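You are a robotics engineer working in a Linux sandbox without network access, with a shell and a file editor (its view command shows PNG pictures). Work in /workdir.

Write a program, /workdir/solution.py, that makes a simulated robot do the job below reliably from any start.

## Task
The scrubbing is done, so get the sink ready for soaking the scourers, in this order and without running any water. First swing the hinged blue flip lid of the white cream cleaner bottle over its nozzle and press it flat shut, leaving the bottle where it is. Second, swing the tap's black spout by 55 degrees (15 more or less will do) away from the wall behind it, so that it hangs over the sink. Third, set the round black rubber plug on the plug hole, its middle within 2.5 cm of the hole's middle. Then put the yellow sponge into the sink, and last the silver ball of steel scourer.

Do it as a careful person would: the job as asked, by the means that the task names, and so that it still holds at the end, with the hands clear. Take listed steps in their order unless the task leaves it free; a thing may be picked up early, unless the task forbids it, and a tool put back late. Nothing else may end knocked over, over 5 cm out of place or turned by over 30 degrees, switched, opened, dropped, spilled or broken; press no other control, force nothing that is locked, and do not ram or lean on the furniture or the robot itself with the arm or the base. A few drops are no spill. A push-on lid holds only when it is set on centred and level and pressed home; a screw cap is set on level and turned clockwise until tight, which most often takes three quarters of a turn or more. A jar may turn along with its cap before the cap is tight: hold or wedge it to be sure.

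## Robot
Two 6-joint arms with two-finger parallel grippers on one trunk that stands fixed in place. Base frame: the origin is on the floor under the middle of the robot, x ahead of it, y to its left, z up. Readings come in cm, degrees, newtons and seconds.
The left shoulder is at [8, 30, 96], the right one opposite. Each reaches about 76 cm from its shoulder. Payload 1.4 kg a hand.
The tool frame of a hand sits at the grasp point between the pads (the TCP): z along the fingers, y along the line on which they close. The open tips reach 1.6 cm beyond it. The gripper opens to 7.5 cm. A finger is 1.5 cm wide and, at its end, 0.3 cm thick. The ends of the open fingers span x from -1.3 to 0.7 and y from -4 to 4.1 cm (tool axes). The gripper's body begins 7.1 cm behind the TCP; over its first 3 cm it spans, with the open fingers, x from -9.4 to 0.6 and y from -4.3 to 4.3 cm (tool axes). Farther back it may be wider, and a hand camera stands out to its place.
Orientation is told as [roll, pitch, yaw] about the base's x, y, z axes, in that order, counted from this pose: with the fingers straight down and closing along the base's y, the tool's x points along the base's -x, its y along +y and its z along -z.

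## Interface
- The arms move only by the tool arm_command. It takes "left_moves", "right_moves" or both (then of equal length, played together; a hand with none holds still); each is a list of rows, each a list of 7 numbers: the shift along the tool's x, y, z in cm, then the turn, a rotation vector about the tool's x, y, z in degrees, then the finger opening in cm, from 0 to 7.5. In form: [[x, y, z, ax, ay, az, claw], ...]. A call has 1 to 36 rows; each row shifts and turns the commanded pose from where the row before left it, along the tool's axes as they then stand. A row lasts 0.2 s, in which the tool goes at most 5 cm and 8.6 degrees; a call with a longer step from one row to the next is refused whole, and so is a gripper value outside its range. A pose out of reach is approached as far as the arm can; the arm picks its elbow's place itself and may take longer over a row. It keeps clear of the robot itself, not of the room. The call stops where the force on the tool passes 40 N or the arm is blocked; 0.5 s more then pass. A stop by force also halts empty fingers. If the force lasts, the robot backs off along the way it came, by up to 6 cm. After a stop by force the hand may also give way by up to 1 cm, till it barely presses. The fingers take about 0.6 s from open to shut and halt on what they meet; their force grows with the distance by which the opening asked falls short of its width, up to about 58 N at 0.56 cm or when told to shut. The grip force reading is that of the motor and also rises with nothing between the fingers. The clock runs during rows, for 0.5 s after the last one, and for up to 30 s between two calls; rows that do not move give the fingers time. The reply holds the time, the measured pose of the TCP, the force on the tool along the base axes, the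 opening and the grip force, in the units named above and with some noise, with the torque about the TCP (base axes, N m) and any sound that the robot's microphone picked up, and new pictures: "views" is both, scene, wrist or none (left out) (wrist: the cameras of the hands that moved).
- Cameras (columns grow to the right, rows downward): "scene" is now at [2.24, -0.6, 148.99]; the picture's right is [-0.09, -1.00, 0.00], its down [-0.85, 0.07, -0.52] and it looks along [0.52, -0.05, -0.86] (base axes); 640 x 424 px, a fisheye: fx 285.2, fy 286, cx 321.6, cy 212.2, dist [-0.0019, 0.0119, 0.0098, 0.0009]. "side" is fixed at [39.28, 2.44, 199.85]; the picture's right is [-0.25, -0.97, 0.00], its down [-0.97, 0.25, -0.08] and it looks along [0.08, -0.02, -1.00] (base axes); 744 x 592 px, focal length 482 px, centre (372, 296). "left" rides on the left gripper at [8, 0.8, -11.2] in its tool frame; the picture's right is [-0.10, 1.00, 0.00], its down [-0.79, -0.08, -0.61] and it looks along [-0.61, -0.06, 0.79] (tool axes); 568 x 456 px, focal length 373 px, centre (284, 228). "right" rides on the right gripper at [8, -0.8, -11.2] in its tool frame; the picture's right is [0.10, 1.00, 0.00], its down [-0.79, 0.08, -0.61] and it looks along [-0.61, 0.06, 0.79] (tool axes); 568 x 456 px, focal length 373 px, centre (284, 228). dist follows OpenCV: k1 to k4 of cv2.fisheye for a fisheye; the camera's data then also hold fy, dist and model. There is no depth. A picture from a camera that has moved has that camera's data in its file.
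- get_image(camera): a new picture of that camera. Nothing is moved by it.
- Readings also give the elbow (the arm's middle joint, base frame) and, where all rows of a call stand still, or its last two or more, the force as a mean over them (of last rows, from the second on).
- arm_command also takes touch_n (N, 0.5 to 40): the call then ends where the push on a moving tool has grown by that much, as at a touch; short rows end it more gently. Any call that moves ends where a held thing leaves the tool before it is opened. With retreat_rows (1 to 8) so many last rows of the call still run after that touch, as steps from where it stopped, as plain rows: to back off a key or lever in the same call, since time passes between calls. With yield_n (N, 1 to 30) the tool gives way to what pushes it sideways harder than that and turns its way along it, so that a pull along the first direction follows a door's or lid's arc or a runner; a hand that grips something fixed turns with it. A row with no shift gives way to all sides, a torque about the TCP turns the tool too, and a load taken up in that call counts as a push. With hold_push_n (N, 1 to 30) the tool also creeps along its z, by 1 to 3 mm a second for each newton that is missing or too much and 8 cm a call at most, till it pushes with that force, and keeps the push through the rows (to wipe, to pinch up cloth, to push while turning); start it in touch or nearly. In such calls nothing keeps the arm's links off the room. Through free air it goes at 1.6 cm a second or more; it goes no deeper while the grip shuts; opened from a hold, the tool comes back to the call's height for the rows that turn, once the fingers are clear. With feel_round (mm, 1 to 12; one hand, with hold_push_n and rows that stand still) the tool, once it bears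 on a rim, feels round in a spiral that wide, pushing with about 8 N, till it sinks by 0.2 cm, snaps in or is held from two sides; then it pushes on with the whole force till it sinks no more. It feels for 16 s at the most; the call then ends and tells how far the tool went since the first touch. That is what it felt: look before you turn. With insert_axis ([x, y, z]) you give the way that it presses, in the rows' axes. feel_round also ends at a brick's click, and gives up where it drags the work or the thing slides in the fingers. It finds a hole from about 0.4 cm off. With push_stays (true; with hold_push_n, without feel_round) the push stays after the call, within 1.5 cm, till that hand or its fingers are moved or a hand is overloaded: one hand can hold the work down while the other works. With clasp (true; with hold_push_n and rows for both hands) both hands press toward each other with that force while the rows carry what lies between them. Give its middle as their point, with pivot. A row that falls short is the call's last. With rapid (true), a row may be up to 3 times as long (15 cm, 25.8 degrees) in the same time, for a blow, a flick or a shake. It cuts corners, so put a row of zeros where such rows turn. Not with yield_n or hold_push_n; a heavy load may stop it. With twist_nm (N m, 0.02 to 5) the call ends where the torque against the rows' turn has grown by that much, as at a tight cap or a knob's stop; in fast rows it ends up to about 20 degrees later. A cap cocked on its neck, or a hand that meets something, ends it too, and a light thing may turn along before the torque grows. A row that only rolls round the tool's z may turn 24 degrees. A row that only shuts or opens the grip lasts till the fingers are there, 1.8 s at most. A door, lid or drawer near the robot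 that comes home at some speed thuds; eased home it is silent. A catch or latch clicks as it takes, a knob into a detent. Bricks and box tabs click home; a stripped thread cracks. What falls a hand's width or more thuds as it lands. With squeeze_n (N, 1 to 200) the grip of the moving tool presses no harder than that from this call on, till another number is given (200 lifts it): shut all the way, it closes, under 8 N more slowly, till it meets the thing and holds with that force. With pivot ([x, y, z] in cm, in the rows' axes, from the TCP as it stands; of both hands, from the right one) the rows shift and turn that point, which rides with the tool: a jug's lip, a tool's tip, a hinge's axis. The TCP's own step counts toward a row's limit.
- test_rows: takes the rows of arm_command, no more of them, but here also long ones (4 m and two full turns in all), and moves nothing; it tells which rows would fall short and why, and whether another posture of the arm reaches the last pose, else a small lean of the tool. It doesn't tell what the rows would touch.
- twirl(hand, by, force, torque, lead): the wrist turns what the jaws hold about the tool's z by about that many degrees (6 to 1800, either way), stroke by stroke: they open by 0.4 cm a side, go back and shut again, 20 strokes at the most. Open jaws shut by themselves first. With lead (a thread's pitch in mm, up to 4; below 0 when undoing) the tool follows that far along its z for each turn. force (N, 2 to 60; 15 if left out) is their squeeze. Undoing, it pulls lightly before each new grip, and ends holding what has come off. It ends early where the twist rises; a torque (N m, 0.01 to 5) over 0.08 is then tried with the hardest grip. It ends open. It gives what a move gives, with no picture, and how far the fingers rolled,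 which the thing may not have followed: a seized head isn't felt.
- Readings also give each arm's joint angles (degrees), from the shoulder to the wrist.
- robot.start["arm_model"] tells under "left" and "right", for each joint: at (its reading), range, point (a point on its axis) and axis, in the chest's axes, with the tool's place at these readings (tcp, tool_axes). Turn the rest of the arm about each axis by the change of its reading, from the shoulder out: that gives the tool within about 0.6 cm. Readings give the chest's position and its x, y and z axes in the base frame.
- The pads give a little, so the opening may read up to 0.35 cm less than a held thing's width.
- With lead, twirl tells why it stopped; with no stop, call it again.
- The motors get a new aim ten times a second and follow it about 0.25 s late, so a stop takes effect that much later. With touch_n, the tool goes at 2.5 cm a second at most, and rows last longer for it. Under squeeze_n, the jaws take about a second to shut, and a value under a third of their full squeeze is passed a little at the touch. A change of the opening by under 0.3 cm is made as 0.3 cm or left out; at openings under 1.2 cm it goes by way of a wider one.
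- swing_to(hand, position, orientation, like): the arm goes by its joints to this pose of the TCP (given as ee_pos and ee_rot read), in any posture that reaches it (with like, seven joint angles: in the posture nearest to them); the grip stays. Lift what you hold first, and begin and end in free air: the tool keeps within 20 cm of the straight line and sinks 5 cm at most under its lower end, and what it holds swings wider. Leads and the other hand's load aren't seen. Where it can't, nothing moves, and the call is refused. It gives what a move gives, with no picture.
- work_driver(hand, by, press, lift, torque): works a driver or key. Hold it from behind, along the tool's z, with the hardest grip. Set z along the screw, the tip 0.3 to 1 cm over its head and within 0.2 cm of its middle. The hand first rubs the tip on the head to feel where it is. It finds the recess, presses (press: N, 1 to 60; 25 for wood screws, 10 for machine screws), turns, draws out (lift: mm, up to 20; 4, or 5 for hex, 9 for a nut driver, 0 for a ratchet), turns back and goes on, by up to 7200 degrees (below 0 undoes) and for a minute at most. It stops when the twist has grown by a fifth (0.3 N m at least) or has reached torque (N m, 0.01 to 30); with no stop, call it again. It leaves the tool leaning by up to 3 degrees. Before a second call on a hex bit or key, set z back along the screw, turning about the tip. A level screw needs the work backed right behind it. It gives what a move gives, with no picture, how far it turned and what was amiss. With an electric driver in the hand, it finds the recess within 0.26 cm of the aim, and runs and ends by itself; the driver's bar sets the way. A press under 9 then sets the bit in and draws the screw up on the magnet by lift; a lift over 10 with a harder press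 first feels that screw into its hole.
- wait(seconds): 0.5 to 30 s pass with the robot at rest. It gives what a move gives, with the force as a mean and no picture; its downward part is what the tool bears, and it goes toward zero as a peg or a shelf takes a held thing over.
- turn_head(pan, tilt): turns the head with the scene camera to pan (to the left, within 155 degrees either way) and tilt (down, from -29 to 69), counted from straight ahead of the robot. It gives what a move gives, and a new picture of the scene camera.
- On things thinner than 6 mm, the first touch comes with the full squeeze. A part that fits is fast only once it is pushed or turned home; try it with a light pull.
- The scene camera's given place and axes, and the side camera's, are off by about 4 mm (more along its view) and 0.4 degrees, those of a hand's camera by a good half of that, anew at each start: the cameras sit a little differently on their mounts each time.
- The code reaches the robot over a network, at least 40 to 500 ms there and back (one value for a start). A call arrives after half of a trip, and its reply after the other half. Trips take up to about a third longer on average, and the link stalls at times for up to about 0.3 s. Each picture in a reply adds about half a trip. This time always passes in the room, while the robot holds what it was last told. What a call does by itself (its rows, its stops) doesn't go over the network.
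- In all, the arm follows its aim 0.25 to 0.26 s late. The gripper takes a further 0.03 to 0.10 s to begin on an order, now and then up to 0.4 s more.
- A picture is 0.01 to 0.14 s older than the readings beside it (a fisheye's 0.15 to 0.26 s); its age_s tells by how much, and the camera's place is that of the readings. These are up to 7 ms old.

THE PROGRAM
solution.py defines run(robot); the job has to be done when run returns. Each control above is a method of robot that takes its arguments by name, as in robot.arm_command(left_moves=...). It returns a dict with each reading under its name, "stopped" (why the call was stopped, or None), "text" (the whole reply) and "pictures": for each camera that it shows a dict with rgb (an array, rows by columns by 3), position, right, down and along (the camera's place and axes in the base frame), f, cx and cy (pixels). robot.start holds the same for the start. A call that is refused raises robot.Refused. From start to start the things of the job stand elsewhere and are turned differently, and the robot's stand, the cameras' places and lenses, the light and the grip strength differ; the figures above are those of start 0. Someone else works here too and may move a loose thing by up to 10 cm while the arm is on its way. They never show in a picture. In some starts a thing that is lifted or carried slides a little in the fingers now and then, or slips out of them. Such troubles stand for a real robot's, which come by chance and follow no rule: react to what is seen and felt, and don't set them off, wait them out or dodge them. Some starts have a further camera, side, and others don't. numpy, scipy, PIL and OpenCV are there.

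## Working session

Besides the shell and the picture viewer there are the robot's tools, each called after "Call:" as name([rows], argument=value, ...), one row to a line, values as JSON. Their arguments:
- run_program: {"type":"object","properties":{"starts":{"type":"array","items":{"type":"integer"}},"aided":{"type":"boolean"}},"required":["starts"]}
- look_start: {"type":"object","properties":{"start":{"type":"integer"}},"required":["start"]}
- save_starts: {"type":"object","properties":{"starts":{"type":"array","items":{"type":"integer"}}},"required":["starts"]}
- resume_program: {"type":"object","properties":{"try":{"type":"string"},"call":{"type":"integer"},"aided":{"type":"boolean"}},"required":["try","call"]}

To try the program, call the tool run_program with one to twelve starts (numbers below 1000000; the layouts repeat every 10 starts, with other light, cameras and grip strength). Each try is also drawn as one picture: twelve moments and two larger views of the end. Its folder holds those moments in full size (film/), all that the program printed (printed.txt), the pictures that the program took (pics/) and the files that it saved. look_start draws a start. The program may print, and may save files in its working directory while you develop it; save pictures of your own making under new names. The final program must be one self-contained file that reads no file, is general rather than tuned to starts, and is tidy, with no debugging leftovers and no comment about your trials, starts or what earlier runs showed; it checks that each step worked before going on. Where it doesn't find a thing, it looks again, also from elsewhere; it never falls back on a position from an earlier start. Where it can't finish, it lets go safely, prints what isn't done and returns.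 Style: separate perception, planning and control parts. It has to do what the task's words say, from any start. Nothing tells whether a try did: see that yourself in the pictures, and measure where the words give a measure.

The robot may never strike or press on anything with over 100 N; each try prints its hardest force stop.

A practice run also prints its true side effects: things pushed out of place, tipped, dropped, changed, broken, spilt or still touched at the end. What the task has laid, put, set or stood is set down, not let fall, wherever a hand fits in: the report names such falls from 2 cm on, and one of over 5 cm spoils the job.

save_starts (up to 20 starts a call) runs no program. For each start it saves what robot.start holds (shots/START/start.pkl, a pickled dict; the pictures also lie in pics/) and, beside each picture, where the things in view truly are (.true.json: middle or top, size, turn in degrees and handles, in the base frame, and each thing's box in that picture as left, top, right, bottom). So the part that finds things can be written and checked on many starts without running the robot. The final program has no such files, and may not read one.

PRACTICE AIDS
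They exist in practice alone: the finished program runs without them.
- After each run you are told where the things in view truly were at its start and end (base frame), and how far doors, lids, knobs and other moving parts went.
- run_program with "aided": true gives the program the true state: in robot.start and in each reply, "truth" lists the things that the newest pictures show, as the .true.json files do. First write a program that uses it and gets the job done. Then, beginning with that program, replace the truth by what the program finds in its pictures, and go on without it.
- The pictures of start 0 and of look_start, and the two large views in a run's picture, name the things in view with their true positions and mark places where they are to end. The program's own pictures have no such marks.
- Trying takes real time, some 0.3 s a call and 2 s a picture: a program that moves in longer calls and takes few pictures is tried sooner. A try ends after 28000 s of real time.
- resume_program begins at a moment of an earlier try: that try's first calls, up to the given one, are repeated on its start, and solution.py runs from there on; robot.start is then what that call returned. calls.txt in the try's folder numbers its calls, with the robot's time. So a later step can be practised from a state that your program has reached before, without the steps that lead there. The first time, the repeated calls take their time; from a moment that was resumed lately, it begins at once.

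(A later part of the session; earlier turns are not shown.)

```bash
cd /workdir; cat src/00_head.py src/10_geometry.py src/20_shapes.py
```

```text
"""Gets a sink ready for soaking the scourers.

In this order: shut the cleaner's flip lid, swing the spout over the sink, set the plug on the
plug hole, lay the sponge in the sink, lay the steel scourer in the sink.

The head camera tells roughly where the things are. Before each touch the hand's own camera fits
a model of known size to the thing, which tells where it is relative to the fingers.

Units are cm and degrees, in the base frame. A hand pose is [x, y, z, yaw, tilt]: the fingers point
`tilt` degrees up from straight down, toward the heading `yaw`, and always close horizontally.

Parts: geometry, shapes, perception, planning, control, the job.
"""
import re
from contextlib import suppress
from copy import copy
from dataclasses import dataclass, field, replace
from functools import partial
from itertools import dropwhile, product

import cv2
import numpy as np
from scipy.ndimage import map_coordinates
from scipy.sparse.csgraph import dijkstra
from scipy.spatial.transform import Rotation


# ======================================================================================
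# Geometry
# ======================================================================================

UP = np.array([0.0, 0.0, 1.0])
FINGERS_DOWN = np.diag([-1.0, 1.0, -1.0])


def wrap(degrees):
    return (degrees + 180.0) % 360.0 - 180.0


def heading(degrees):
    """The horizontal unit vector(s) of a heading."""
    a = np.radians(degrees)
    return np.stack([np.cos(a), np.sin(a), np.zeros_like(a)], axis=-1)


def bearing(vector):
    """The heading of a vector."""
    return np.degrees(np.arctan2(vector[..., 1], vector[..., 0]))


def apart(a, b):
    """The horizontal distance of two points."""
    return float(np.hypot(a[0] - b[0], a[1] - b[1]))


def turn_z(degrees):
    return Rotation.from_euler("z", degrees, degrees=True).as_matrix()


def circle(radius, z=0.0, count=32):
    return radius * heading(np.arange(count) * 360.0 / count) + z * UP


def pose_at(point, yaw, tilt):
    return np.array([*point, yaw, tilt], dtype=float)


def shifted(pose, shift):
    return pose + np.array([*shift, 0.0, 0.0])


def tool_axes(poses):
    """The tool's x, y and z axes, as columns, for one pose or many."""
    ahead, left = heading(poses[..., 3]), heading(poses[..., 3] + 90.0)
    tilt = np.radians(poses[..., 4:5])
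    x = -np.cos(tilt) * ahead - np.sin(tilt) * UP
    z = np.sin(tilt) * ahead - np.cos(tilt) * UP
    return np.stack([x, left, z], axis=-1)


def backed_off(pose, back, up=0.0):
    """A pose drawn back along its fingers and raised."""
    return shifted(pose, up * UP - back * tool_axes(pose)[:, 2])


def pose_gap(a, b):
    """The length of the way between poses; two degrees of turn count as a centimetre."""
    d = b - a
    return np.maximum(np.linalg.norm(d[..., :3], axis=-1), np.linalg.norm(d[..., 3:], axis=-1) / 2)


class Camera:
    """One picture and the model of the camera that took it."""

    def __init__(self, picture):
        self.rgb = np.asarray(picture["rgb"], dtype=np.float32)
        self.position = np.array(picture["position"], dtype=float)
        self.axes = np.array([picture["right"], picture["down"], picture["along"]], dtype=float)
        self.focal = np.array([picture["f"], picture.get("fy", picture["f"])], dtype=float)
        self.centre = np.array([picture["cx"], picture["cy"]], dtype=float)
        self.fisheye = np.array(picture["dist"]) if picture.get("model") == "fisheye" else None
        self.shape = self.rgb.shape[:2]
        self.hidden = np.zeros(self.shape, dtype=bool)

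    def shrunk(self, factor):
        """The same view in a smaller picture."""
        small = copy(self)
        small.rgb = cv2.resize(self.rgb, None, fx=factor, fy=factor, interpolation=cv2.INTER_AREA)
        small.hidden = cv2.resize(np.float32(self.hidden), None, fx=factor, fy=factor) > 0
        small.shape, small.focal = small.hidden.shape, self.focal * factor
        small.centre = (self.centre + 0.5) * factor - 0.5
        return small

    def _bend(self, angle):
        return angle * np.polyval([*self.fisheye[::-1], 1.0], angle ** 2)

    def project(self, points):
        local = (points - self.position) @ self.axes.T
        if self.fisheye is None:
            scale = 1.0 / np.maximum(local[..., 2], 0.5)
        else:
            radius = np.maximum(np.linalg.norm(local[..., :2], axis=-1), 1e-9)
            scale = self._bend(np.arctan2(radius, local[..., 2])) / radius
        return self.centre + self.focal * local[..., :2] * scale[..., None]

    def rays(self, pixels):
        flat = (np.asarray(pixels, dtype=float) - self.centre) / self.focal
        radius = np.maximum(np.linalg.norm(flat, axis=-1, keepdims=True), 1e-9)
        if self.fisheye is None:
            angle = np.arctan(radius)
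        else:
            angles = np.linspace(0.0, 1.6, 400)
            angle = np.interp(radius, self._bend(angles), angles)
        return np.concatenate([flat / radius * np.sin(angle), np.cos(angle)], axis=-1) @ self.axes

    def on_level(self, pixels, z):
        """Where the rays through these pixels meet a horizontal plane."""
        rays = self.rays(pixels)
        return self.position + rays * (z - self.position[2]) / np.minimum(rays[..., 2:], -1e-3)

    def pixels_per_cm(self, point):
        return self.focal[0] / np.linalg.norm(point - self.position)

    def sees(self, pixels):
        """Which pixels lie in the picture and clear of the robot's own hand."""
        column, row = np.moveaxis(np.round(pixels).astype(int), -1, 0)
        height, width = self.shape
        inside = (column > 1) & (column < width - 2) & (row > 1) & (row < height - 2)
        return inside & ~self.hidden[np.clip(row, 0, height - 1), np.clip(column, 0, width - 1)]


def sample(image, pixels):
    return map_coordinates(image, [pixels[..., 1], pixels[..., 0]], order=1, mode="nearest")


# ======================================================================================
# Shapes: the sizes of the fixtures and of the things. Where they are is measured in each run.
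# ======================================================================================

COUNTER_Z = 86.0
FLOOR_Z = 72.3                          # the bowl's floor
DRAIN_Z = 71.9
DRAIN_RADIUS = 3.6

# The sink unit's own frame: from the plug hole, x toward the back wall, y toward the drainboard.
UNIT_X, UNIT_Y = (-26.5, 31.5), (-27.5, 52.5)
SIDE_WALL_Y = -30.0
BOWL_MIDDLE, BOWL_HALF = np.array([1.2, 0.0]), np.array([18.6, 19.3])
BOWL_CORNER, BOWL_FILLET = 8.3, 4.0
TAP_AT = np.array([22.8, 17.5, 0.0])
SPOUT_ALONG_WALL = -98.0                # the spout's heading when it is swung back
FIXTURES = [                            # capsules: end, end, radius
    ((22.8, 17.5, 86), (22.8, 17.5, 98), 2.8),      # tap body
    ((18.5, 17.5, 92), (18.5, 11.0, 98), 2.2),      # tap lever and heat knob
    ((26.4, 0.6, 86), (26.4, 0.6, 96), 4.2),        # dish spray
    ((26.4, -2.0, 105), (26.4, 4.5, 105), 2.2),     # its head
    ((23.4, -13.9, 86), (23.4, -13.9, 98), 3.0),    # hand soap
    ((27.6, 34.1, 86), (27.6, 34.1, 102), 6.0),     # cutlery holder
    ((14.5, 68.6, 90), (14.5, 68.6, 92), 11.0),     # pot
    ((6.5, 61.5, 96), (22.5, 75.5, 96), 3.5),       # its handles
]

SPOUT_SPAN, SPOUT_RADIUS, NOZZLE_RADIUS = 21.7, 0.95, 1.4
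SPOUT_FOOT_Z, SPOUT_BEND_Z = 98.7, 108.3
NOZZLE_Z = (97.25, 105.75)

CAP_Z, CAP_RADIUS, CAP_HEIGHT = 106.6, 1.82, 1.3    # CAP_Z: the cap's top and the lid's hinge
LID_THICKNESS, HINGE_OUT = 0.8, 2.0
OPEN_LID = 120.0
PLUG_RADIUS, PLUG_HEIGHT, DISC_HEIGHT, KNOB_RADIUS, KNOB_HEIGHT = 2.9, 2.65, 0.35, 0.92, 0.55
SCOURER_RADIUS, SCOURER_HEIGHT, SCOURER_SEEN_HEIGHT = 3.6, 3.4, 4.8
SPONGE_HEIGHT = 2.4
SPONGE_OUTLINE = np.array([
    (-5.5, 3.8), (-4.2, 2.6), (-3.5, 1.2), (-3.3, -0.6), (-3.7, -2.4), (-4.8, -5.1), (-3.2, -5.4),
    (0.0, -5.5), (2.8, -5.4), (4.8, -5.1), (5.4, -4.2), (4.9, -2.0), (4.4, 0.0), (4.5, 2.4),
    (4.7, 4.4), (4.0, 5.1), (1.6, 5.6), (-0.6, 5.7), (-2.8, 5.3), (-4.4, 4.6)])
SPONGE_CORNERS = [                      # x, y, and the heading from the corner into the sponge
    (-4.8, -5.1, 32.0), (-5.5, 3.8, -10.0), (5.2, -4.8, 138.0), (4.5, 4.9, -138.0)]
FINGER_OUTLINE = np.array([             # as the hand's camera sees it; tool frame, y from the pad
    (-2.51, 0.0, -1.4), (-1.48, -0.02, 0.03), (-0.77, -0.02, 0.83), (-0.19, -0.04, 1.31), (0.85, -0.07, 1.2),
    (0.98, 0.14, 1.09), (0.96, 0.28, 0.42), (0.96, 0.61, -1.44), (0.97, 0.72, -1.79), (0.97, 1.4, -3.41)])
SIZES = {"plug": (PLUG_RADIUS, PLUG_HEIGHT), "scourer": (SCOURER_RADIUS, SCOURER_HEIGHT),
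         "sponge": (6.5, SPONGE_HEIGHT)}


@dataclass
class Thing:
    """A loose thing: the middle of its underside, and how it is turned."""
    name: str
    base: np.ndarray
    yaw: float = 0.0
    flipped: bool = False
    lean: tuple = (0.0, 0.0)


@dataclass
class Bottle:
    """The cleaner: the middle of its cap's top, the heading to the hinge, the lid's angle."""
    top: np.ndarray
    yaw: float
    angle: float

    @property
    def hinge(self):
        return self.top + HINGE_OUT * heading(self.yaw)

    def on_lid(self, along, out, angle):
        """The point so far along the lid from its hinge and so far out of its rim's plane."""
        a, back = np.radians(angle), heading(self.yaw)
        return (self.hinge + along * (np.sin(a) * UP - np.cos(a) * back)
                + out * (np.cos(a) * UP + np.sin(a) * back))


@dataclass
class Spout:
    """The spout: its upright axis (at z = 0) and its heading from there."""
    pivot: np.ndarray
    yaw: float

    def nozzle(self, z):
        return self.pivot + SPOUT_SPAN * heading(self.yaw) + z * UP

    def line(self, count=13):
        """The middle line of the black tube, from the tap to the nozzle."""
        a, half = np.linspace(0.0, np.pi, count)[:, None], SPOUT_SPAN / 2
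        arch = half * (1 - np.cos(a)) * heading(self.yaw) + (SPOUT_BEND_Z + half * np.sin(a)) * UP
        return np.vstack([self.pivot + SPOUT_FOOT_Z * UP, self.pivot + arch, self.nozzle(NOZZLE_Z[1])])


@dataclass
class Kitchen:
    """What is known of the room: the plug hole, the unit's heading, and what has been seen."""
    drain: np.ndarray
    yaw: float
    spout: Spout = None
    bottle: Bottle = None
    things: dict = field(default_factory=dict)

    def to_unit(self, points):
        return (points - self.drain * [1, 1, 0]) @ turn_z(self.yaw)

    def from_unit(self, points):
        return np.asarray(points, dtype=float) @ turn_z(self.yaw).T + self.drain * [1, 1, 0]

    def past_rim(self, points):
        """How far points lie outside the bowl's rim, seen from above; below 0 inside it."""
        q = np.abs(self.to_unit(points)[..., :2] - BOWL_MIDDLE) - (BOWL_HALF - BOWL_CORNER)
        return np.linalg.norm(np.maximum(q, 0), axis=-1) + np.minimum(q.max(-1), 0) - BOWL_CORNER

    def in_bowl(self, thing):
        return bool(self.past_rim(thing.base) < -1.5 and thing.base[2] < COUNTER_Z - 6)

    def capsules(self, ignore):
        """The fixtures and the things that have been seen, but for those named, as capsules."""
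        found = [(self.from_unit(a), self.from_unit(b), r) for a, b, r in FIXTURES]
        if "spout" not in ignore:
            line = np.vstack([self.spout.line(5), self.spout.nozzle(NOZZLE_Z[0] + 1)])
            found += [(a, b, 3.0) for a, b in zip(line, line[1:])]
        if self.bottle is not None:
            top, side = self.bottle.top, heading(self.bottle.yaw + 90.0)
            found += [(top + s * side - 19 * UP, top + s * side - 8.5 * UP, 2.6) for s in (-1.7, 1.7)]
            found.append((top - 8 * UP, top - 3.5 * UP, 2.4))
            if "lid" not in ignore:
                found.append((top - UP, self.bottle.on_lid(2.5, 0.0, self.bottle.angle), 2.6))
        for thing in self.things.values():
            if thing.name not in ignore:
                radius, height = SIZES[thing.name]
                ring = thing.base + circle(radius - height / 2, height / 2, 4)
                found += [(ring[0], ring[2], height / 2 + 0.3), (ring[1], ring[3], height / 2 + 0.3)]
        return found
```

```bash
cd /workdir; cat src/30_perception.py
```

```text
# ======================================================================================
# Perception: each finder lays a model over a picture and looks for the place where it fits best
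# ======================================================================================

def search(score, guess, spans, steps, rounds=7, cloud=160):
    """The best parameters near a guess, and their score: first a grid, then a shrinking cloud."""
    ticks = [g + np.arange(-(span // step), span // step + 1) * step for g, span, step in zip(guess, spans, steps)]
    tried = np.stack(np.meshgrid(*ticks), axis=-1).reshape(-1, len(guess))
    scores = np.concatenate([score(part) for part in np.array_split(tried, 1 + len(tried) // 4000)])
    middle, spread = tried[np.argmax(scores)], np.diag(np.square(steps, dtype=float))
    random = np.random.default_rng(0)
    for _ in range(rounds):
        tried = np.vstack([middle, random.multivariate_normal(middle, spread, cloud)])
        elite = tried[np.argsort(score(tried))[-cloud // 7:]]
        spread = (elite - middle).T @ (elite - middle) / len(elite) + 0.1 * spread
        middle = elite.mean(axis=0)
    return middle, float(score(middle[None])[0])


def leaning(offsets, leans):
    """Offsets, tipped by small angles about x and y: the hand is never quite as level as it reads."""
    turns = np.radians(np.pad(leans, ((0, 0), (0, 1))))
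    return offsets + np.cross(turns[:, None], offsets)


def lean_cost(leans):
    return np.sum((leans / 40.0) ** 2, axis=-1)


def brightness(camera, blur=0.8):
    return np.log(cv2.GaussianBlur(camera.rgb.mean(axis=2), (0, 0), blur) + 12.0)


def blueness(camera):
    """From -1 to 1: how much each pixel looks like the cap's blue plastic."""
    red, _, blue = np.moveaxis(cv2.GaussianBlur(camera.rgb, (0, 0), 0.6), -1, 0)
    return np.clip(((blue - red) / (blue + red + 25.0) - 0.19) / 0.06, -1.0, 1.0)


def sponginess(camera):
    """From -1 to 1: how much each pixel looks like the yellow sponge, and not the green cloth."""
    rgb = cv2.GaussianBlur(camera.rgb, (0, 0), 0.8) + 4.0
    red, yellow = np.log(rgb[..., 0] / rgb[..., 1]), np.log(rgb[..., 1] / rgb[..., 2])
    grey = (rgb.min(axis=2) > 40) & (rgb.max(axis=2) < 245) & (np.abs(yellow) < 0.35)
    if grey.any():
        red, yellow = red - np.median(red[grey]), yellow - np.median(yellow[grey])
    vivid = (yellow > 0.5) & (rgb[..., 1] > 40)
    greenest = np.percentile(red[vivid], 15) if vivid.any() else 0.0
    limit = greenest + 0.08 if greenest < -0.1 else -0.15
    return np.clip(np.minimum.reduce([(red - limit) / 0.03, (0.2 - red) / 0.03, (yellow - 0.38) / 0.1]), -1, 1)


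def coolness(camera):
    """Higher where the colour is bluer; the steel of the sink is a warm grey."""
    rgb = cv2.GaussianBlur(camera.rgb, (0, 0), 1.2) + 10.0
    return np.log(rgb[..., 2] / rgb[..., 0]) / 0.08


def roughness(camera, grain):
    """How much the picture varies in all directions at once, at about this many pixels."""
    image = brightness(camera, grain / 2)
    dx, dy = (cv2.Sobel(image, cv2.CV_32F, *order) * grain / 8 for order in ((1, 0), (0, 1)))
    xx, xy, yy = (cv2.GaussianBlur(v, (0, 0), 1.5 * grain) for v in (dx * dx, dx * dy, dy * dy))
    return 0.5 * np.log(np.maximum((xx + yy) / 2 - np.hypot((xx - yy) / 2, xy), 0.0) + 1e-5)


def seen_mean(camera, pixels, values):
    """The mean over the last axis of those values whose pixels are in sight."""
    seen = camera.sees(pixels)
    return np.sum(values * seen, axis=-1) / np.maximum(seen.sum(axis=-1), 0.6 * seen.shape[-1])


def mean_at(camera, image, points):
    pixels = camera.project(points)
    return np.sum(sample(image, pixels), axis=-1) / pixels.shape[-2]


def across_rim(camera, image, rims, width):
    """The pixels of closed rims, and how much the image rises outward across them."""
    pixels = camera.project(rims)
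    along = np.roll(pixels, -1, axis=-2) - np.roll(pixels, 1, axis=-2)
    out = along[..., ::-1] * [1, -1] / (np.linalg.norm(along, axis=-1, keepdims=True) + 1e-9)
    out *= width * np.sign(np.sum(out * (pixels - pixels.mean(axis=-2, keepdims=True)), (-2, -1), keepdims=True))
    return pixels, sample(image, pixels + out) - sample(image, pixels - out)


def ball_rims(camera, middles, scale=1.0, count=40):
    """The outline of the scourer, a flattened ball, as the camera sees it at each place."""
    radii = scale * np.array([SCOURER_RADIUS, SCOURER_RADIUS, SCOURER_SEEN_HEIGHT / 2])
    eye = (camera.position - middles) / radii
    far = np.linalg.norm(eye, axis=-1, keepdims=True)
    side = np.cross(eye, UP + [1e-3, 0, 0])
    side /= np.linalg.norm(side, axis=-1, keepdims=True)
    ring = circle(1.0, 0.0, count)[:, :2] @ np.stack([side, np.cross(eye / far, side)], axis=-2)
    size = np.sqrt(np.maximum(1 - 1 / far ** 2, 0.0))
    return middles[:, None] + radii * ((eye / far ** 2)[:, None] + size[:, None] * ring)


class Silhouette:
    """Scores filled outlines by the evidence that they cover."""

    def __init__(self, camera, evidence, middle, radius):
        self.camera = camera
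        pixel, reach = camera.project(middle), radius * camera.pixels_per_cm(middle)
        self.corner = np.clip(pixel - reach, 0, np.array(camera.shape[::-1]) - 2).astype(int)
        end = np.maximum(pixel + reach, self.corner + 2).astype(int)
        window = np.s_[self.corner[1]:end[1], self.corner[0]:end[0]]
        self.zoom = max(1, round(12 / camera.pixels_per_cm(middle)))
        self.evidence = cv2.resize(np.float32(evidence * ~camera.hidden)[window], None, fx=self.zoom, fy=self.zoom)
        self.support = np.maximum(self.evidence, 0)
        self.total = float(self.support.sum()) + 1.0

    def _mask(self, patches):
        mask = np.zeros(self.evidence.shape, np.uint8)
        for patch in patches:
            pixels = np.clip((self.camera.project(patch) - self.corner + 0.5) * self.zoom - 0.5, -2000, 2000)
            for polygon in np.round(pixels * 16).astype(np.int32).reshape(-1, *pixels.shape[-2:]):
                cv2.fillPoly(mask, [polygon], 1, shift=4)
        return mask

    def score(self, patches, mirrored=()):
        """The share of the evidence that is covered, less what is covered and speaks against it.

        The mirrored patches are where steel may show a reflection: they can only add to the share.
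        """
        mask = self._mask(patches)
        covered = cv2.mean(self.evidence, mask)[0] * cv2.countNonZero(mask)
        if mirrored:
            mask = self._mask(mirrored) & ~mask
            covered += 0.85 * cv2.mean(self.support, mask)[0] * cv2.countNonZero(mask)
        return covered / self.total

    def agreement(self, patches):
        """From -1 to 1: the mean evidence under what is in sight of the outline."""
        return cv2.mean(self.evidence, self._mask(patches) & (self.evidence != 0))[0]


def walls(camera, bottom, top):
    """The side faces, between two rings of points, that are turned toward the camera."""
    faces = np.stack([bottom, top, np.roll(top, -1, axis=0), np.roll(bottom, -1, axis=0)], axis=1)
    outward = np.cross(faces[:, 3] - faces[:, 0], faces[:, 1] - faces[:, 0])
    return faces[np.sum(outward * (camera.position - faces[:, 0]), axis=-1) > 0]


def fit_fingers(camera, pose, gap):
    """How far a hand's camera sits from where it is told to be, in the tool frame, or None."""
    axes, image = tool_axes(pose), brightness(camera)
    share = np.linspace(0.0, len(FINGER_OUTLINE) - 1.0, 30)
    outline = np.stack([np.interp(share, np.arange(len(FINGER_OUTLINE)), v) for v in FINGER_OUTLINE.T], axis=-1)
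    fingers = (outline + [0, gap / 2, 0]) * np.array([[[1, -1, 1]], [[1, 1, 1]]])

    def score(shifts, width):
        pixels, rise = across_rim(camera, image, pose[:3] + (fingers - shifts[:, None, None]) @ axes.T, width)
        return np.tanh(rise[..., 1:-1]).mean(axis=(1, 2))

    shift, _ = search(partial(score, width=4.0), np.zeros(3), [0.9] * 3, [0.15] * 3, rounds=2)
    shift, quality = search(partial(score, width=1.2), shift, [0] * 3, [0.08] * 3)
    return shift if quality > 0.3 else None


def finger_mask(camera, pose, gap):
    """The pixels that a hand's own fingers and body cover."""
    outline = np.vstack([FINGER_OUTLINE, [(1.0, 3.0, -5.5), (1.0, 3.0, -7.0), (-4.5, 0.0, -6.0)]]) + [0, gap / 2, 0]
    body = np.array([(1.2, -9, -5.4), (1.2, 9, -5.4), (1.2, 9, -10.5), (1.2, -9, -10.5)])
    mask = np.zeros(camera.shape, np.uint8)
    for points in (outline, outline * [1, -1, 1], body):
        cv2.fillPoly(mask, [np.int32(camera.project(pose[:3] + points @ tool_axes(pose).T))], 1)
    return cv2.dilate(mask, np.ones((9, 9), np.uint8)) > 0


def sphere_mask(camera, centres, radii):
    mask = np.zeros(camera.shape, np.uint8)
    for centre, radius in zip(centres, radii):
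        cv2.circle(mask, np.int32(camera.project(centre)), int(radius * camera.pixels_per_cm(centre)), 1, -1)
    return mask > 0


def find_unit(camera):
    """The sink unit, by the dark inside of its bowl's rim and by its spout; or None."""
    image = brightness(camera, 1.2)
    grid = np.stack(np.meshgrid(np.arange(-25, 25, 0.1), np.arange(-25, 25, 0.1), [COUNTER_Z - 0.4]), axis=-1)
    rim = grid[np.abs(Kitchen(np.zeros(3), 0.0).past_rim(grid)) < 0.05]
    rim = rim[np.argsort(bearing(rim))][::len(rim) // 44]

    def score(tried, width):
        rims = rim @ turn_z(tried[:, 2]).transpose(0, 2, 1) + tried[:, None] * [1, 1, 0]
        pixels, rise = across_rim(camera, image, rims, width)
        return seen_mean(camera, pixels, np.tanh(rise / 0.3))

    guesses = [search(partial(score, width=5.0), [x, y, 0.0], [7.5, 10.5, 30], [1.5, 1.5, 6], rounds=2)
               for x, y in product((43, 58, 73), (-44, -23, -2, 19))]
    for guess, _ in sorted(guesses, key=lambda found: -found[1]):
        best, quality = search(partial(score, width=2.5), guess, [0, 0, 0], [0.6, 0.6, 2])
        kitchen = Kitchen(np.array([*best[:2], DRAIN_Z]), best[2])
        kitchen.spout = find_spout(camera, kitchen) if quality > 0.3 else None
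        if kitchen.spout:
            return kitchen
    return None


def find_spout(camera, kitchen):
    """The spout, by its dark arch in front of the tiles; or None."""
    image, tap = brightness(camera), kitchen.from_unit(TAP_AT)
    line = Spout(np.zeros(3), 0.0).line(19)
    line = np.vstack([np.linspace(line[0], line[1], 6)[1:-1], line[1:-1], line[-1:] + UP])

    def score(tried):
        pixels = camera.project(line @ turn_z(tried[:, 2]).transpose(0, 2, 1) + tried[:, None] * [1, 1, 0])
        along = np.gradient(pixels, axis=1)
        side = along[..., ::-1] * [1, -1] / (np.linalg.norm(along, axis=-1, keepdims=True) + 1e-9)
        flanks = [sample(image, pixels + s * side) for s in (-6.0, -2.5, 2.5, 6.0)]
        ridge = np.minimum(flanks[0], flanks[3]) - (flanks[1] + flanks[2] + sample(image, pixels)) / 3
        off_tap = np.sum((tried[:, :2] - tap[:2]) ** 2, axis=1)
        return seen_mean(camera, pixels, np.tanh(ridge / 1.2)) - off_tap / 10

    best, quality = search(score, [*tap[:2], kitchen.yaw - 150.0], [1.5, 1.5, 70], [0.5, 0.5, 2.5])
    return Spout(np.array([*best[:2], 0.0]), best[2]) if quality > 0.35 else None


def fit_nozzle(camera, spout):
    """The middle of the nozzle as a hand's camera has it, or None."""
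    image, middle = brightness(camera), spout.nozzle(np.mean(NOZZLE_Z))
    side = heading(bearing(middle - camera.position) + 90.0)
    half = (NOZZLE_Z[1] - NOZZLE_Z[0]) / 2

    def band(radius, low, high):
        edge = np.linspace(low, high, 10)[:, None] * UP
        return np.vstack([edge + radius * side, edge[::-1] - radius * side])

    def score(tried, width):
        def rise(offsets):
            pixels, values = across_rim(camera, image, tried[:, None, :3] + leaning(offsets, tried[:, 3:]), width)
            return pixels, np.tanh(values / 0.5)

        mouth, tube = rise(circle(NOZZLE_RADIUS - 0.1, -half, 20)), rise(band(SPOUT_RADIUS, half + 0.5, half + 3.5))
        pixels, sleeve = rise(band(NOZZLE_RADIUS, 0.5 - half, half - 1.0))
        collar = [mean_at(camera, image, tried[:, None, :3] + leaning(circle(0.3, z, 4), tried[:, 3:]))
                  for z in (half - 0.2, half + 1.8)]
        return (seen_mean(camera, *mouth) + seen_mean(camera, *tube) + seen_mean(camera, pixels, np.abs(sleeve))
                + 0.3 * np.tanh(collar[0] - collar[1])) / 3.3 - lean_cost(tried[:, 3:])

    best, _ = search(partial(score, width=7.0), [*middle, 0, 0], [3.5, 3.5, 2.5, 0, 0], [0.5, 0.35, 0.5, 2, 2], 4)
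    best, quality = search(partial(score, width=2.0), best, [0] * 5, [0.3, 0.15, 0.2, 1.5, 1.5])
    return best[:3] if quality > 0.35 else None


def cap_patches(camera, bottle, lean=(0.0, 0.0)):
    """The blue faces of the cap and its lid."""
    ring = circle(CAP_RADIUS, 0.0, 20)
    level = ring @ turn_z(bottle.yaw).T
    across = ring[:, 1:2] * heading(bottle.yaw + 90.0)
    lid = [bottle.on_lid(HINGE_OUT - ring[:, :1], out, bottle.angle) + across - bottle.top
           for out in (0.0, LID_THICKNESS)]
    low, high, inner, outer = bottle.top + leaning(
        np.vstack([level - CAP_HEIGHT * UP, level, *lid]), np.array([lean])).reshape(4, -1, 3)
    return [walls(camera, low, high), walls(camera, inner, outer), inner, outer,
            *([high] if camera.position[2] > bottle.top[2] else [])]


def find_bottle(camera, kitchen):
    """The cleaner, by its blue cap over a white shoulder and a blue label; or None."""
    blue, image = blueness(camera), brightness(camera)
    white = np.clip((image - np.median(image[image > 3.0])) / 0.2, -1, 1) - np.maximum(blue, 0)

    def score(tried):
        tops = np.pad(tried, ((0, 0), (0, 1)), constant_values=CAP_Z)[:, None]
        near = heading(bearing(camera.position - tops))
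        return (mean_at(camera, blue, tops + circle(1.6, 0.0, 8)) + mean_at(camera, blue, tops + 2 * near - UP) / 2
                + mean_at(camera, white, tops + 2.3 * near + circle(1.0, -4.0, 6))
                + mean_at(camera, blue, tops + 2.3 * near + circle(1.2, -10.5, 6)) / 2) / 3

    place, quality = search(score, kitchen.from_unit([-2.0, 22.0, 0.0])[:2], [26, 46], [0.6, 0.6], rounds=2)
    if quality < 0.5:
        return None
    top = np.array([*place, CAP_Z])
    if kitchen.bottle is not None and kitchen.bottle.angle < OPEN_LID:
        return replace(kitchen.bottle, top=top)         # the hinge's side only shows while the lid is wide open
    silhouette = Silhouette(camera, blue, top + UP, 6.0)

    def bottle(v):
        return Bottle(np.array([*v[:2], CAP_Z]), wrap(v[2]), OPEN_LID)

    return bottle(search(lambda tried: np.array([silhouette.score(cap_patches(camera, bottle(v))) for v in tried]),
                         [*place, 0], [0, 0, 180], [0.3, 0.3, 10], rounds=5, cloud=50)[0])


def fit_bottle(camera, bottle):
    """The cap and the lid's angle as a hand's camera has them, or None."""
    blue = blueness(camera)
    silhouette = Silhouette(camera, blue, bottle.top, 8.0)

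    def patches(v):
        return cap_patches(camera, Bottle(v[:3], v[3], max(v[4], 0.0)), v[5:])

    def score(tried):
        return (np.array([silhouette.score(patches(v)) for v in tried])
                - lean_cost(tried[:, 5:]) - ((tried[:, 3] - bottle.yaw) / 100) ** 2)

    ring = circle(CAP_RADIUS - 0.3, -CAP_HEIGHT / 2, 16)
    ring = ring[ring @ (camera.position - bottle.top) > 0]
    lids = [bottle.on_lid(np.array([[1.2], [2.2], [3.2]]), LID_THICKNESS / 2, angle) - bottle.top
            for angle in range(0, 141, 20)]
    neck = 1.8 * heading(bearing(camera.position - bottle.top) + np.array([-50, 0, 50])) - (CAP_HEIGHT + 0.9) * UP

    def rough_score(tops):
        at = partial(mean_at, camera, blue)
        return (2 * at(tops[:, None] + ring) + np.max([at(tops[:, None] + lid) for lid in lids], axis=0)
                - at(tops[:, None] + neck) - np.sum((tops - bottle.top) ** 2, axis=1) / 50)

    top, _ = search(rough_score, bottle.top, [3] * 3, [0.3] * 3, rounds=2)
    best, _ = search(score, [*top, bottle.yaw, 75, 0, 0], [0, 0, 0, 0, 75, 0, 0],
                     [0.4, 0.4, 0.3, 6, 7.5, 2, 2], rounds=12, cloud=100)
    return Bottle(best[:3], best[3], max(best[4], 0.0)) if silhouette.agreement(patches(best)) > 0.6 else None


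def resting_places(camera, kitchen):
    """The points of the unit's top and of the bowl's floor that this camera has in plain sight."""
    grid = np.stack(np.meshgrid(*(np.arange(low + 2, high - 3, 0.6) for low, high in (UNIT_X, UNIT_Y)), [0.0]), axis=-1)
    places = kitchen.from_unit(grid.reshape(-1, 3))
    top, floor = (places[kitchen.past_rim(places) > 0] + COUNTER_Z * UP,
                  places[kitchen.past_rim(places) < -3] + FLOOR_Z * UP)
    past_near_rim = kitchen.past_rim(camera.on_level(camera.project(floor), COUNTER_Z)) < 0
    places = np.vstack([top, floor[past_near_rim]])
    bodies = [(np.linspace(a, b, 6), np.full(6, radius)) for a, b, radius in kitchen.capsules(tuple(SIZES))]
    behind = sphere_mask(camera, *map(np.concatenate, zip(*bodies)))
    pixels = camera.project(places + 1.5 * UP)
    return places[camera.sees(pixels) & (sample(behind.astype(np.float32), pixels) < 0.5)]


def plug_score(camera, image, tried, width):
    """A dark disc with a sharp rim, and a bright knob over its middle."""
    def at(offsets):
        return tried[:, None, :3] + leaning(offsets, tried[:, 3:])

    pixels, rise = across_rim(camera, image, at(circle(PLUG_RADIUS, 0.3, 36)), width)
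    inner = np.median(sample(image, camera.project(at(circle(PLUG_RADIUS - 0.7, 0.4, 12)))), axis=-1)
    knob = mean_at(camera, image, at(circle(KNOB_RADIUS / 2, PLUG_HEIGHT - 0.3, 6)))
    return (0.75 * seen_mean(camera, pixels, np.tanh(rise / 0.5)) + 0.25 * np.tanh(knob - inner)
            - lean_cost(tried[:, 3:]))


def scourer_score(camera, cues, tried):
    """A patch that is rougher and of a cooler grey than its surroundings."""
    middles = tried + SCOURER_HEIGHT / 2 * UP
    inner = camera.project(np.concatenate([ball_rims(camera, middles, s, 12) for s in (0.35, 0.6, 0.85)], axis=1))
    outer = camera.project(ball_rims(camera, middles, 1.25, 20))
    return sum(np.tanh(np.percentile(sample(cue, inner), 30, axis=-1) - np.median(sample(cue, outer), axis=-1))
               for cue in cues) / len(cues)


def find_plug(camera, kitchen):
    places = resting_places(camera, kitchen)
    tried = np.pad(places, ((0, 0), (0, 2)))
    scores = plug_score(camera, brightness(camera), tried, 2.0)
    return Thing("plug", places[np.argmax(scores)]) if scores.max() > 0.55 else None


def find_scourer(camera, kitchen):
    places = resting_places(camera, kitchen)
    places = places[np.linalg.norm(places - kitchen.drain, axis=1) > DRAIN_RADIUS + 1]
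    rgb, image = cv2.GaussianBlur(camera.rgb, (0, 0), 1.0) + 10, brightness(camera, 1.0)
    vivid = np.clip(np.log(rgb.max(axis=2) / rgb.min(axis=2)) - 0.3, 0.0, 0.5)
    dark = np.clip(np.median(image[image > 3.0]) - image - 0.5, 0.0, 0.5)
    scores = scourer_score(camera, (roughness(camera, 1.2) / 1.5, coolness(camera)), places)
    scores -= 3 * mean_at(camera, vivid + dark, places[:, None] + circle(2.0, 2.0, 12))
    return Thing("scourer", places[np.argmax(scores)]) if scores.max() > 0.45 else None


def sponge_patches(camera, sponge, lean=(0.0, 0.0)):
    outline = np.pad(SPONGE_OUTLINE, ((0, 0), (0, 1)))
    outline = (outline[::-1] * [1, -1, 1] if sponge.flipped else outline) @ turn_z(sponge.yaw).T
    bottom, top = sponge.base + leaning(
        np.vstack([outline, outline + SPONGE_HEIGHT * UP]), np.array([lean])).reshape(2, -1, 3)
    return [walls(camera, bottom, top), top]


def find_sponge(camera, kitchen):
    yellow, places = sponginess(camera), resting_places(camera, kitchen)
    base = places[np.argmax(mean_at(camera, yellow, places[:, None] + np.vstack(
        [circle(radius, SPONGE_HEIGHT, 10) for radius in (1.5, 3.5, 4.5)])))]
    silhouette = Silhouette(camera, yellow, base, 11.0)
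    fits = []
    for flipped in (False, True):
        def sponge(v):
            return Thing("sponge", np.array([*v[:2], base[2] + 0.4]), wrap(v[2]), flipped)

        best, score = search(lambda tried: np.array([silhouette.score(sponge_patches(camera, sponge(v))) for v in tried]),
                             [*base[:2], 0], [0.8, 0.8, 180], [0.8, 0.8, 12], rounds=5, cloud=50)
        fits.append((score, sponge(best)))
    score, found = max(fits, key=lambda fit: fit[0])
    return found if score > 0.4 and silhouette.agreement(sponge_patches(camera, found)) > 0.4 else None


def fit_plug(camera, plug, span):
    """First by its darkness; then by the rubber's own shade, which tells it from its shadow."""
    image, cool = brightness(camera, 1.0), coolness(camera)
    best, _ = search(partial(plug_score, camera, image, width=7.0), [*plug.base, 0, 0],
                     [span, span, min(span, 1.8), 0, 0], [0.3, 0.3, 0.45, 2, 2], rounds=3)
    rubber = camera.project(best[:3] + circle(PLUG_RADIUS - 1.1, DISC_HEIGHT, 24))
    unlike = np.tanh(np.hypot((image - np.median(sample(image, rubber))) / 0.45,
                              (cool - np.median(sample(cool, rubber))) / 2.5))
    disc, knob = circle(PLUG_RADIUS, 0.0, 48), circle(KNOB_RADIUS, PLUG_HEIGHT - KNOB_HEIGHT, 16)
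    away = heading(bearing(best[:3] - camera.position))
    for ring, height in ((disc, DISC_HEIGHT), (knob, KNOB_HEIGHT)):
        ring[ring @ away > 0, 2] += height

    def score(tried, width):
        rims = [tried[:, None, :3] + leaning(ring, tried[:, 3:]) for ring in (disc, knob)]
        pixels, rise = across_rim(camera, image, rims[1], width)
        return (seen_mean(camera, *across_rim(camera, unlike, rims[0], width))
                - 0.25 * seen_mean(camera, pixels, np.tanh(rise / 0.5)) - lean_cost(tried[:, 3:]))

    best, _ = search(partial(score, width=3.0), [*best[:3], 0, 0], [1.6, 1.6, 1.6, 0, 0], [0.16, 0.16, 0.2, 2, 2], 4)
    best, quality = search(partial(score, width=2.0), best, [0] * 5, [0.1, 0.1, 0.1, 1.5, 1.5])
    stem = np.array([(PLUG_HEIGHT - KNOB_HEIGHT) * UP])
    return Thing("plug", best[:3] + (leaning(stem, best[None, 3:]) - stem)[0, 0]) if quality > 0.35 else None


def plug_off_drain(camera, drain):
    """How far the plug lies beside the plug hole, or None; its height is taken from the hole's."""
    plug = fit_plug(camera, Thing("plug", drain + 0.4 * UP), 3.0)
    return plug and apart(camera.on_level(camera.project(plug.base), drain[2] + 0.4), drain)


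def fit_scourer(camera, scourer, span):
    """Its outline is faint from close by, so the fit keeps the nearer to the guess the smaller the span is."""
    image, cool = brightness(camera, 1.0), coolness(camera)
    cues = (roughness(camera, 2.5) / 1.5, cool)

    def score(tried, width):
        rims = ball_rims(camera, tried + SCOURER_HEIGHT / 2 * UP, count=64)
        pixels, rise = across_rim(camera, image, rims, width)
        edge = np.tanh(np.abs(rise) / 0.3) - np.tanh(2 * across_rim(camera, cool, rims, width + 1)[1])
        return (seen_mean(camera, pixels, edge) + 0.5 * scourer_score(camera, cues, tried)
                - np.sum((tried - scourer.base) ** 2, axis=1) / span ** 3.5)

    best, _ = search(partial(score, width=5.0), scourer.base, [span, span, 1.5], [0.3] * 3, rounds=3)
    best, quality = search(partial(score, width=2.0), best, [0.5] * 3, [0.12] * 3)
    return Thing("scourer", best) if quality > 0.4 + 0.15 * span else None


def fit_sponge(camera, sponge, span):
    """From afar the sponge looks much the same each way round, so a first close look tries all four."""
    silhouette = Silhouette(camera, sponginess(camera), sponge.base, 10.0 + span)

    def score(tried, flipped):
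        outlines = (sponge_patches(camera, Thing("sponge", v[:3], v[3], flipped), v[4:]) for v in tried)
        return (np.array([silhouette.score([sides, top], [sides - SPONGE_HEIGHT * UP]) for sides, top in outlines])
                - lean_cost(tried[:, 4:]) / 4)

    fits = []
    for turn, flipped in product((0, 180), (False, True)) if span > 2.0 else [(0, sponge.flipped)]:
        best, quality = search(partial(score, flipped=flipped), [*sponge.base, sponge.yaw + turn, 0, 0],
                               [span, span, 0, 0, 0, 0], [0.7, 0.7, 0.6, 4, 2, 2], rounds=14, cloud=100)
        fits.append((quality, Thing("sponge", best[:3], wrap(best[3]), flipped, best[4:])))
    quality, found = max(fits, key=lambda fit: fit[0])
    return found if quality > 0.6 else None


def shows_sponge_at(camera, point):
    """Whether the sponge fills much of what is in sight right round a point."""
    near = sphere_mask(camera, [point], [1.8]) & ~camera.hidden
    return bool(near.any() and np.mean(sponginess(camera)[near] > 0) > 0.3)


def fit_drain(camera, drain):
    """The middle of the plug hole's chrome ring as a hand's camera has it, or None."""
    rough, image = roughness(camera, 2.0), brightness(camera)

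    def strainer(tried):
        return (mean_at(camera, rough, tried[:, None, :3] + np.vstack([circle(r, -0.3, 10) for r in (0.8, 1.8)]))
                - mean_at(camera, rough, tried[:, None, :3] + circle(DRAIN_RADIUS + 1.0, 0.0, 16)))

    def score(tried):
        rims = tried[:, None, :3] + leaning(circle(DRAIN_RADIUS, 0.0, 48), tried[:, 3:])
        pixels, rise = across_rim(camera, image, rims, 1.5)
        return seen_mean(camera, pixels, np.tanh(np.abs(rise) / 0.15)) + 0.2 * strainer(tried) - lean_cost(tried[:, 3:])

    best, quality = search(strainer, drain, [5, 5, 0], [0.4, 0.4, 0.01], rounds=2)
    best, _ = search(score, [*best, 0, 0], [1.5, 1.0, 1.6, 0, 0], [0.12, 0.12, 0.2, 2, 2])
    return best[:3] if quality > 0.7 else None


FINDERS = {"plug": find_plug, "sponge": find_sponge, "scourer": find_scourer}
FITTERS = {"plug": fit_plug, "sponge": fit_sponge, "scourer": fit_scourer}
```

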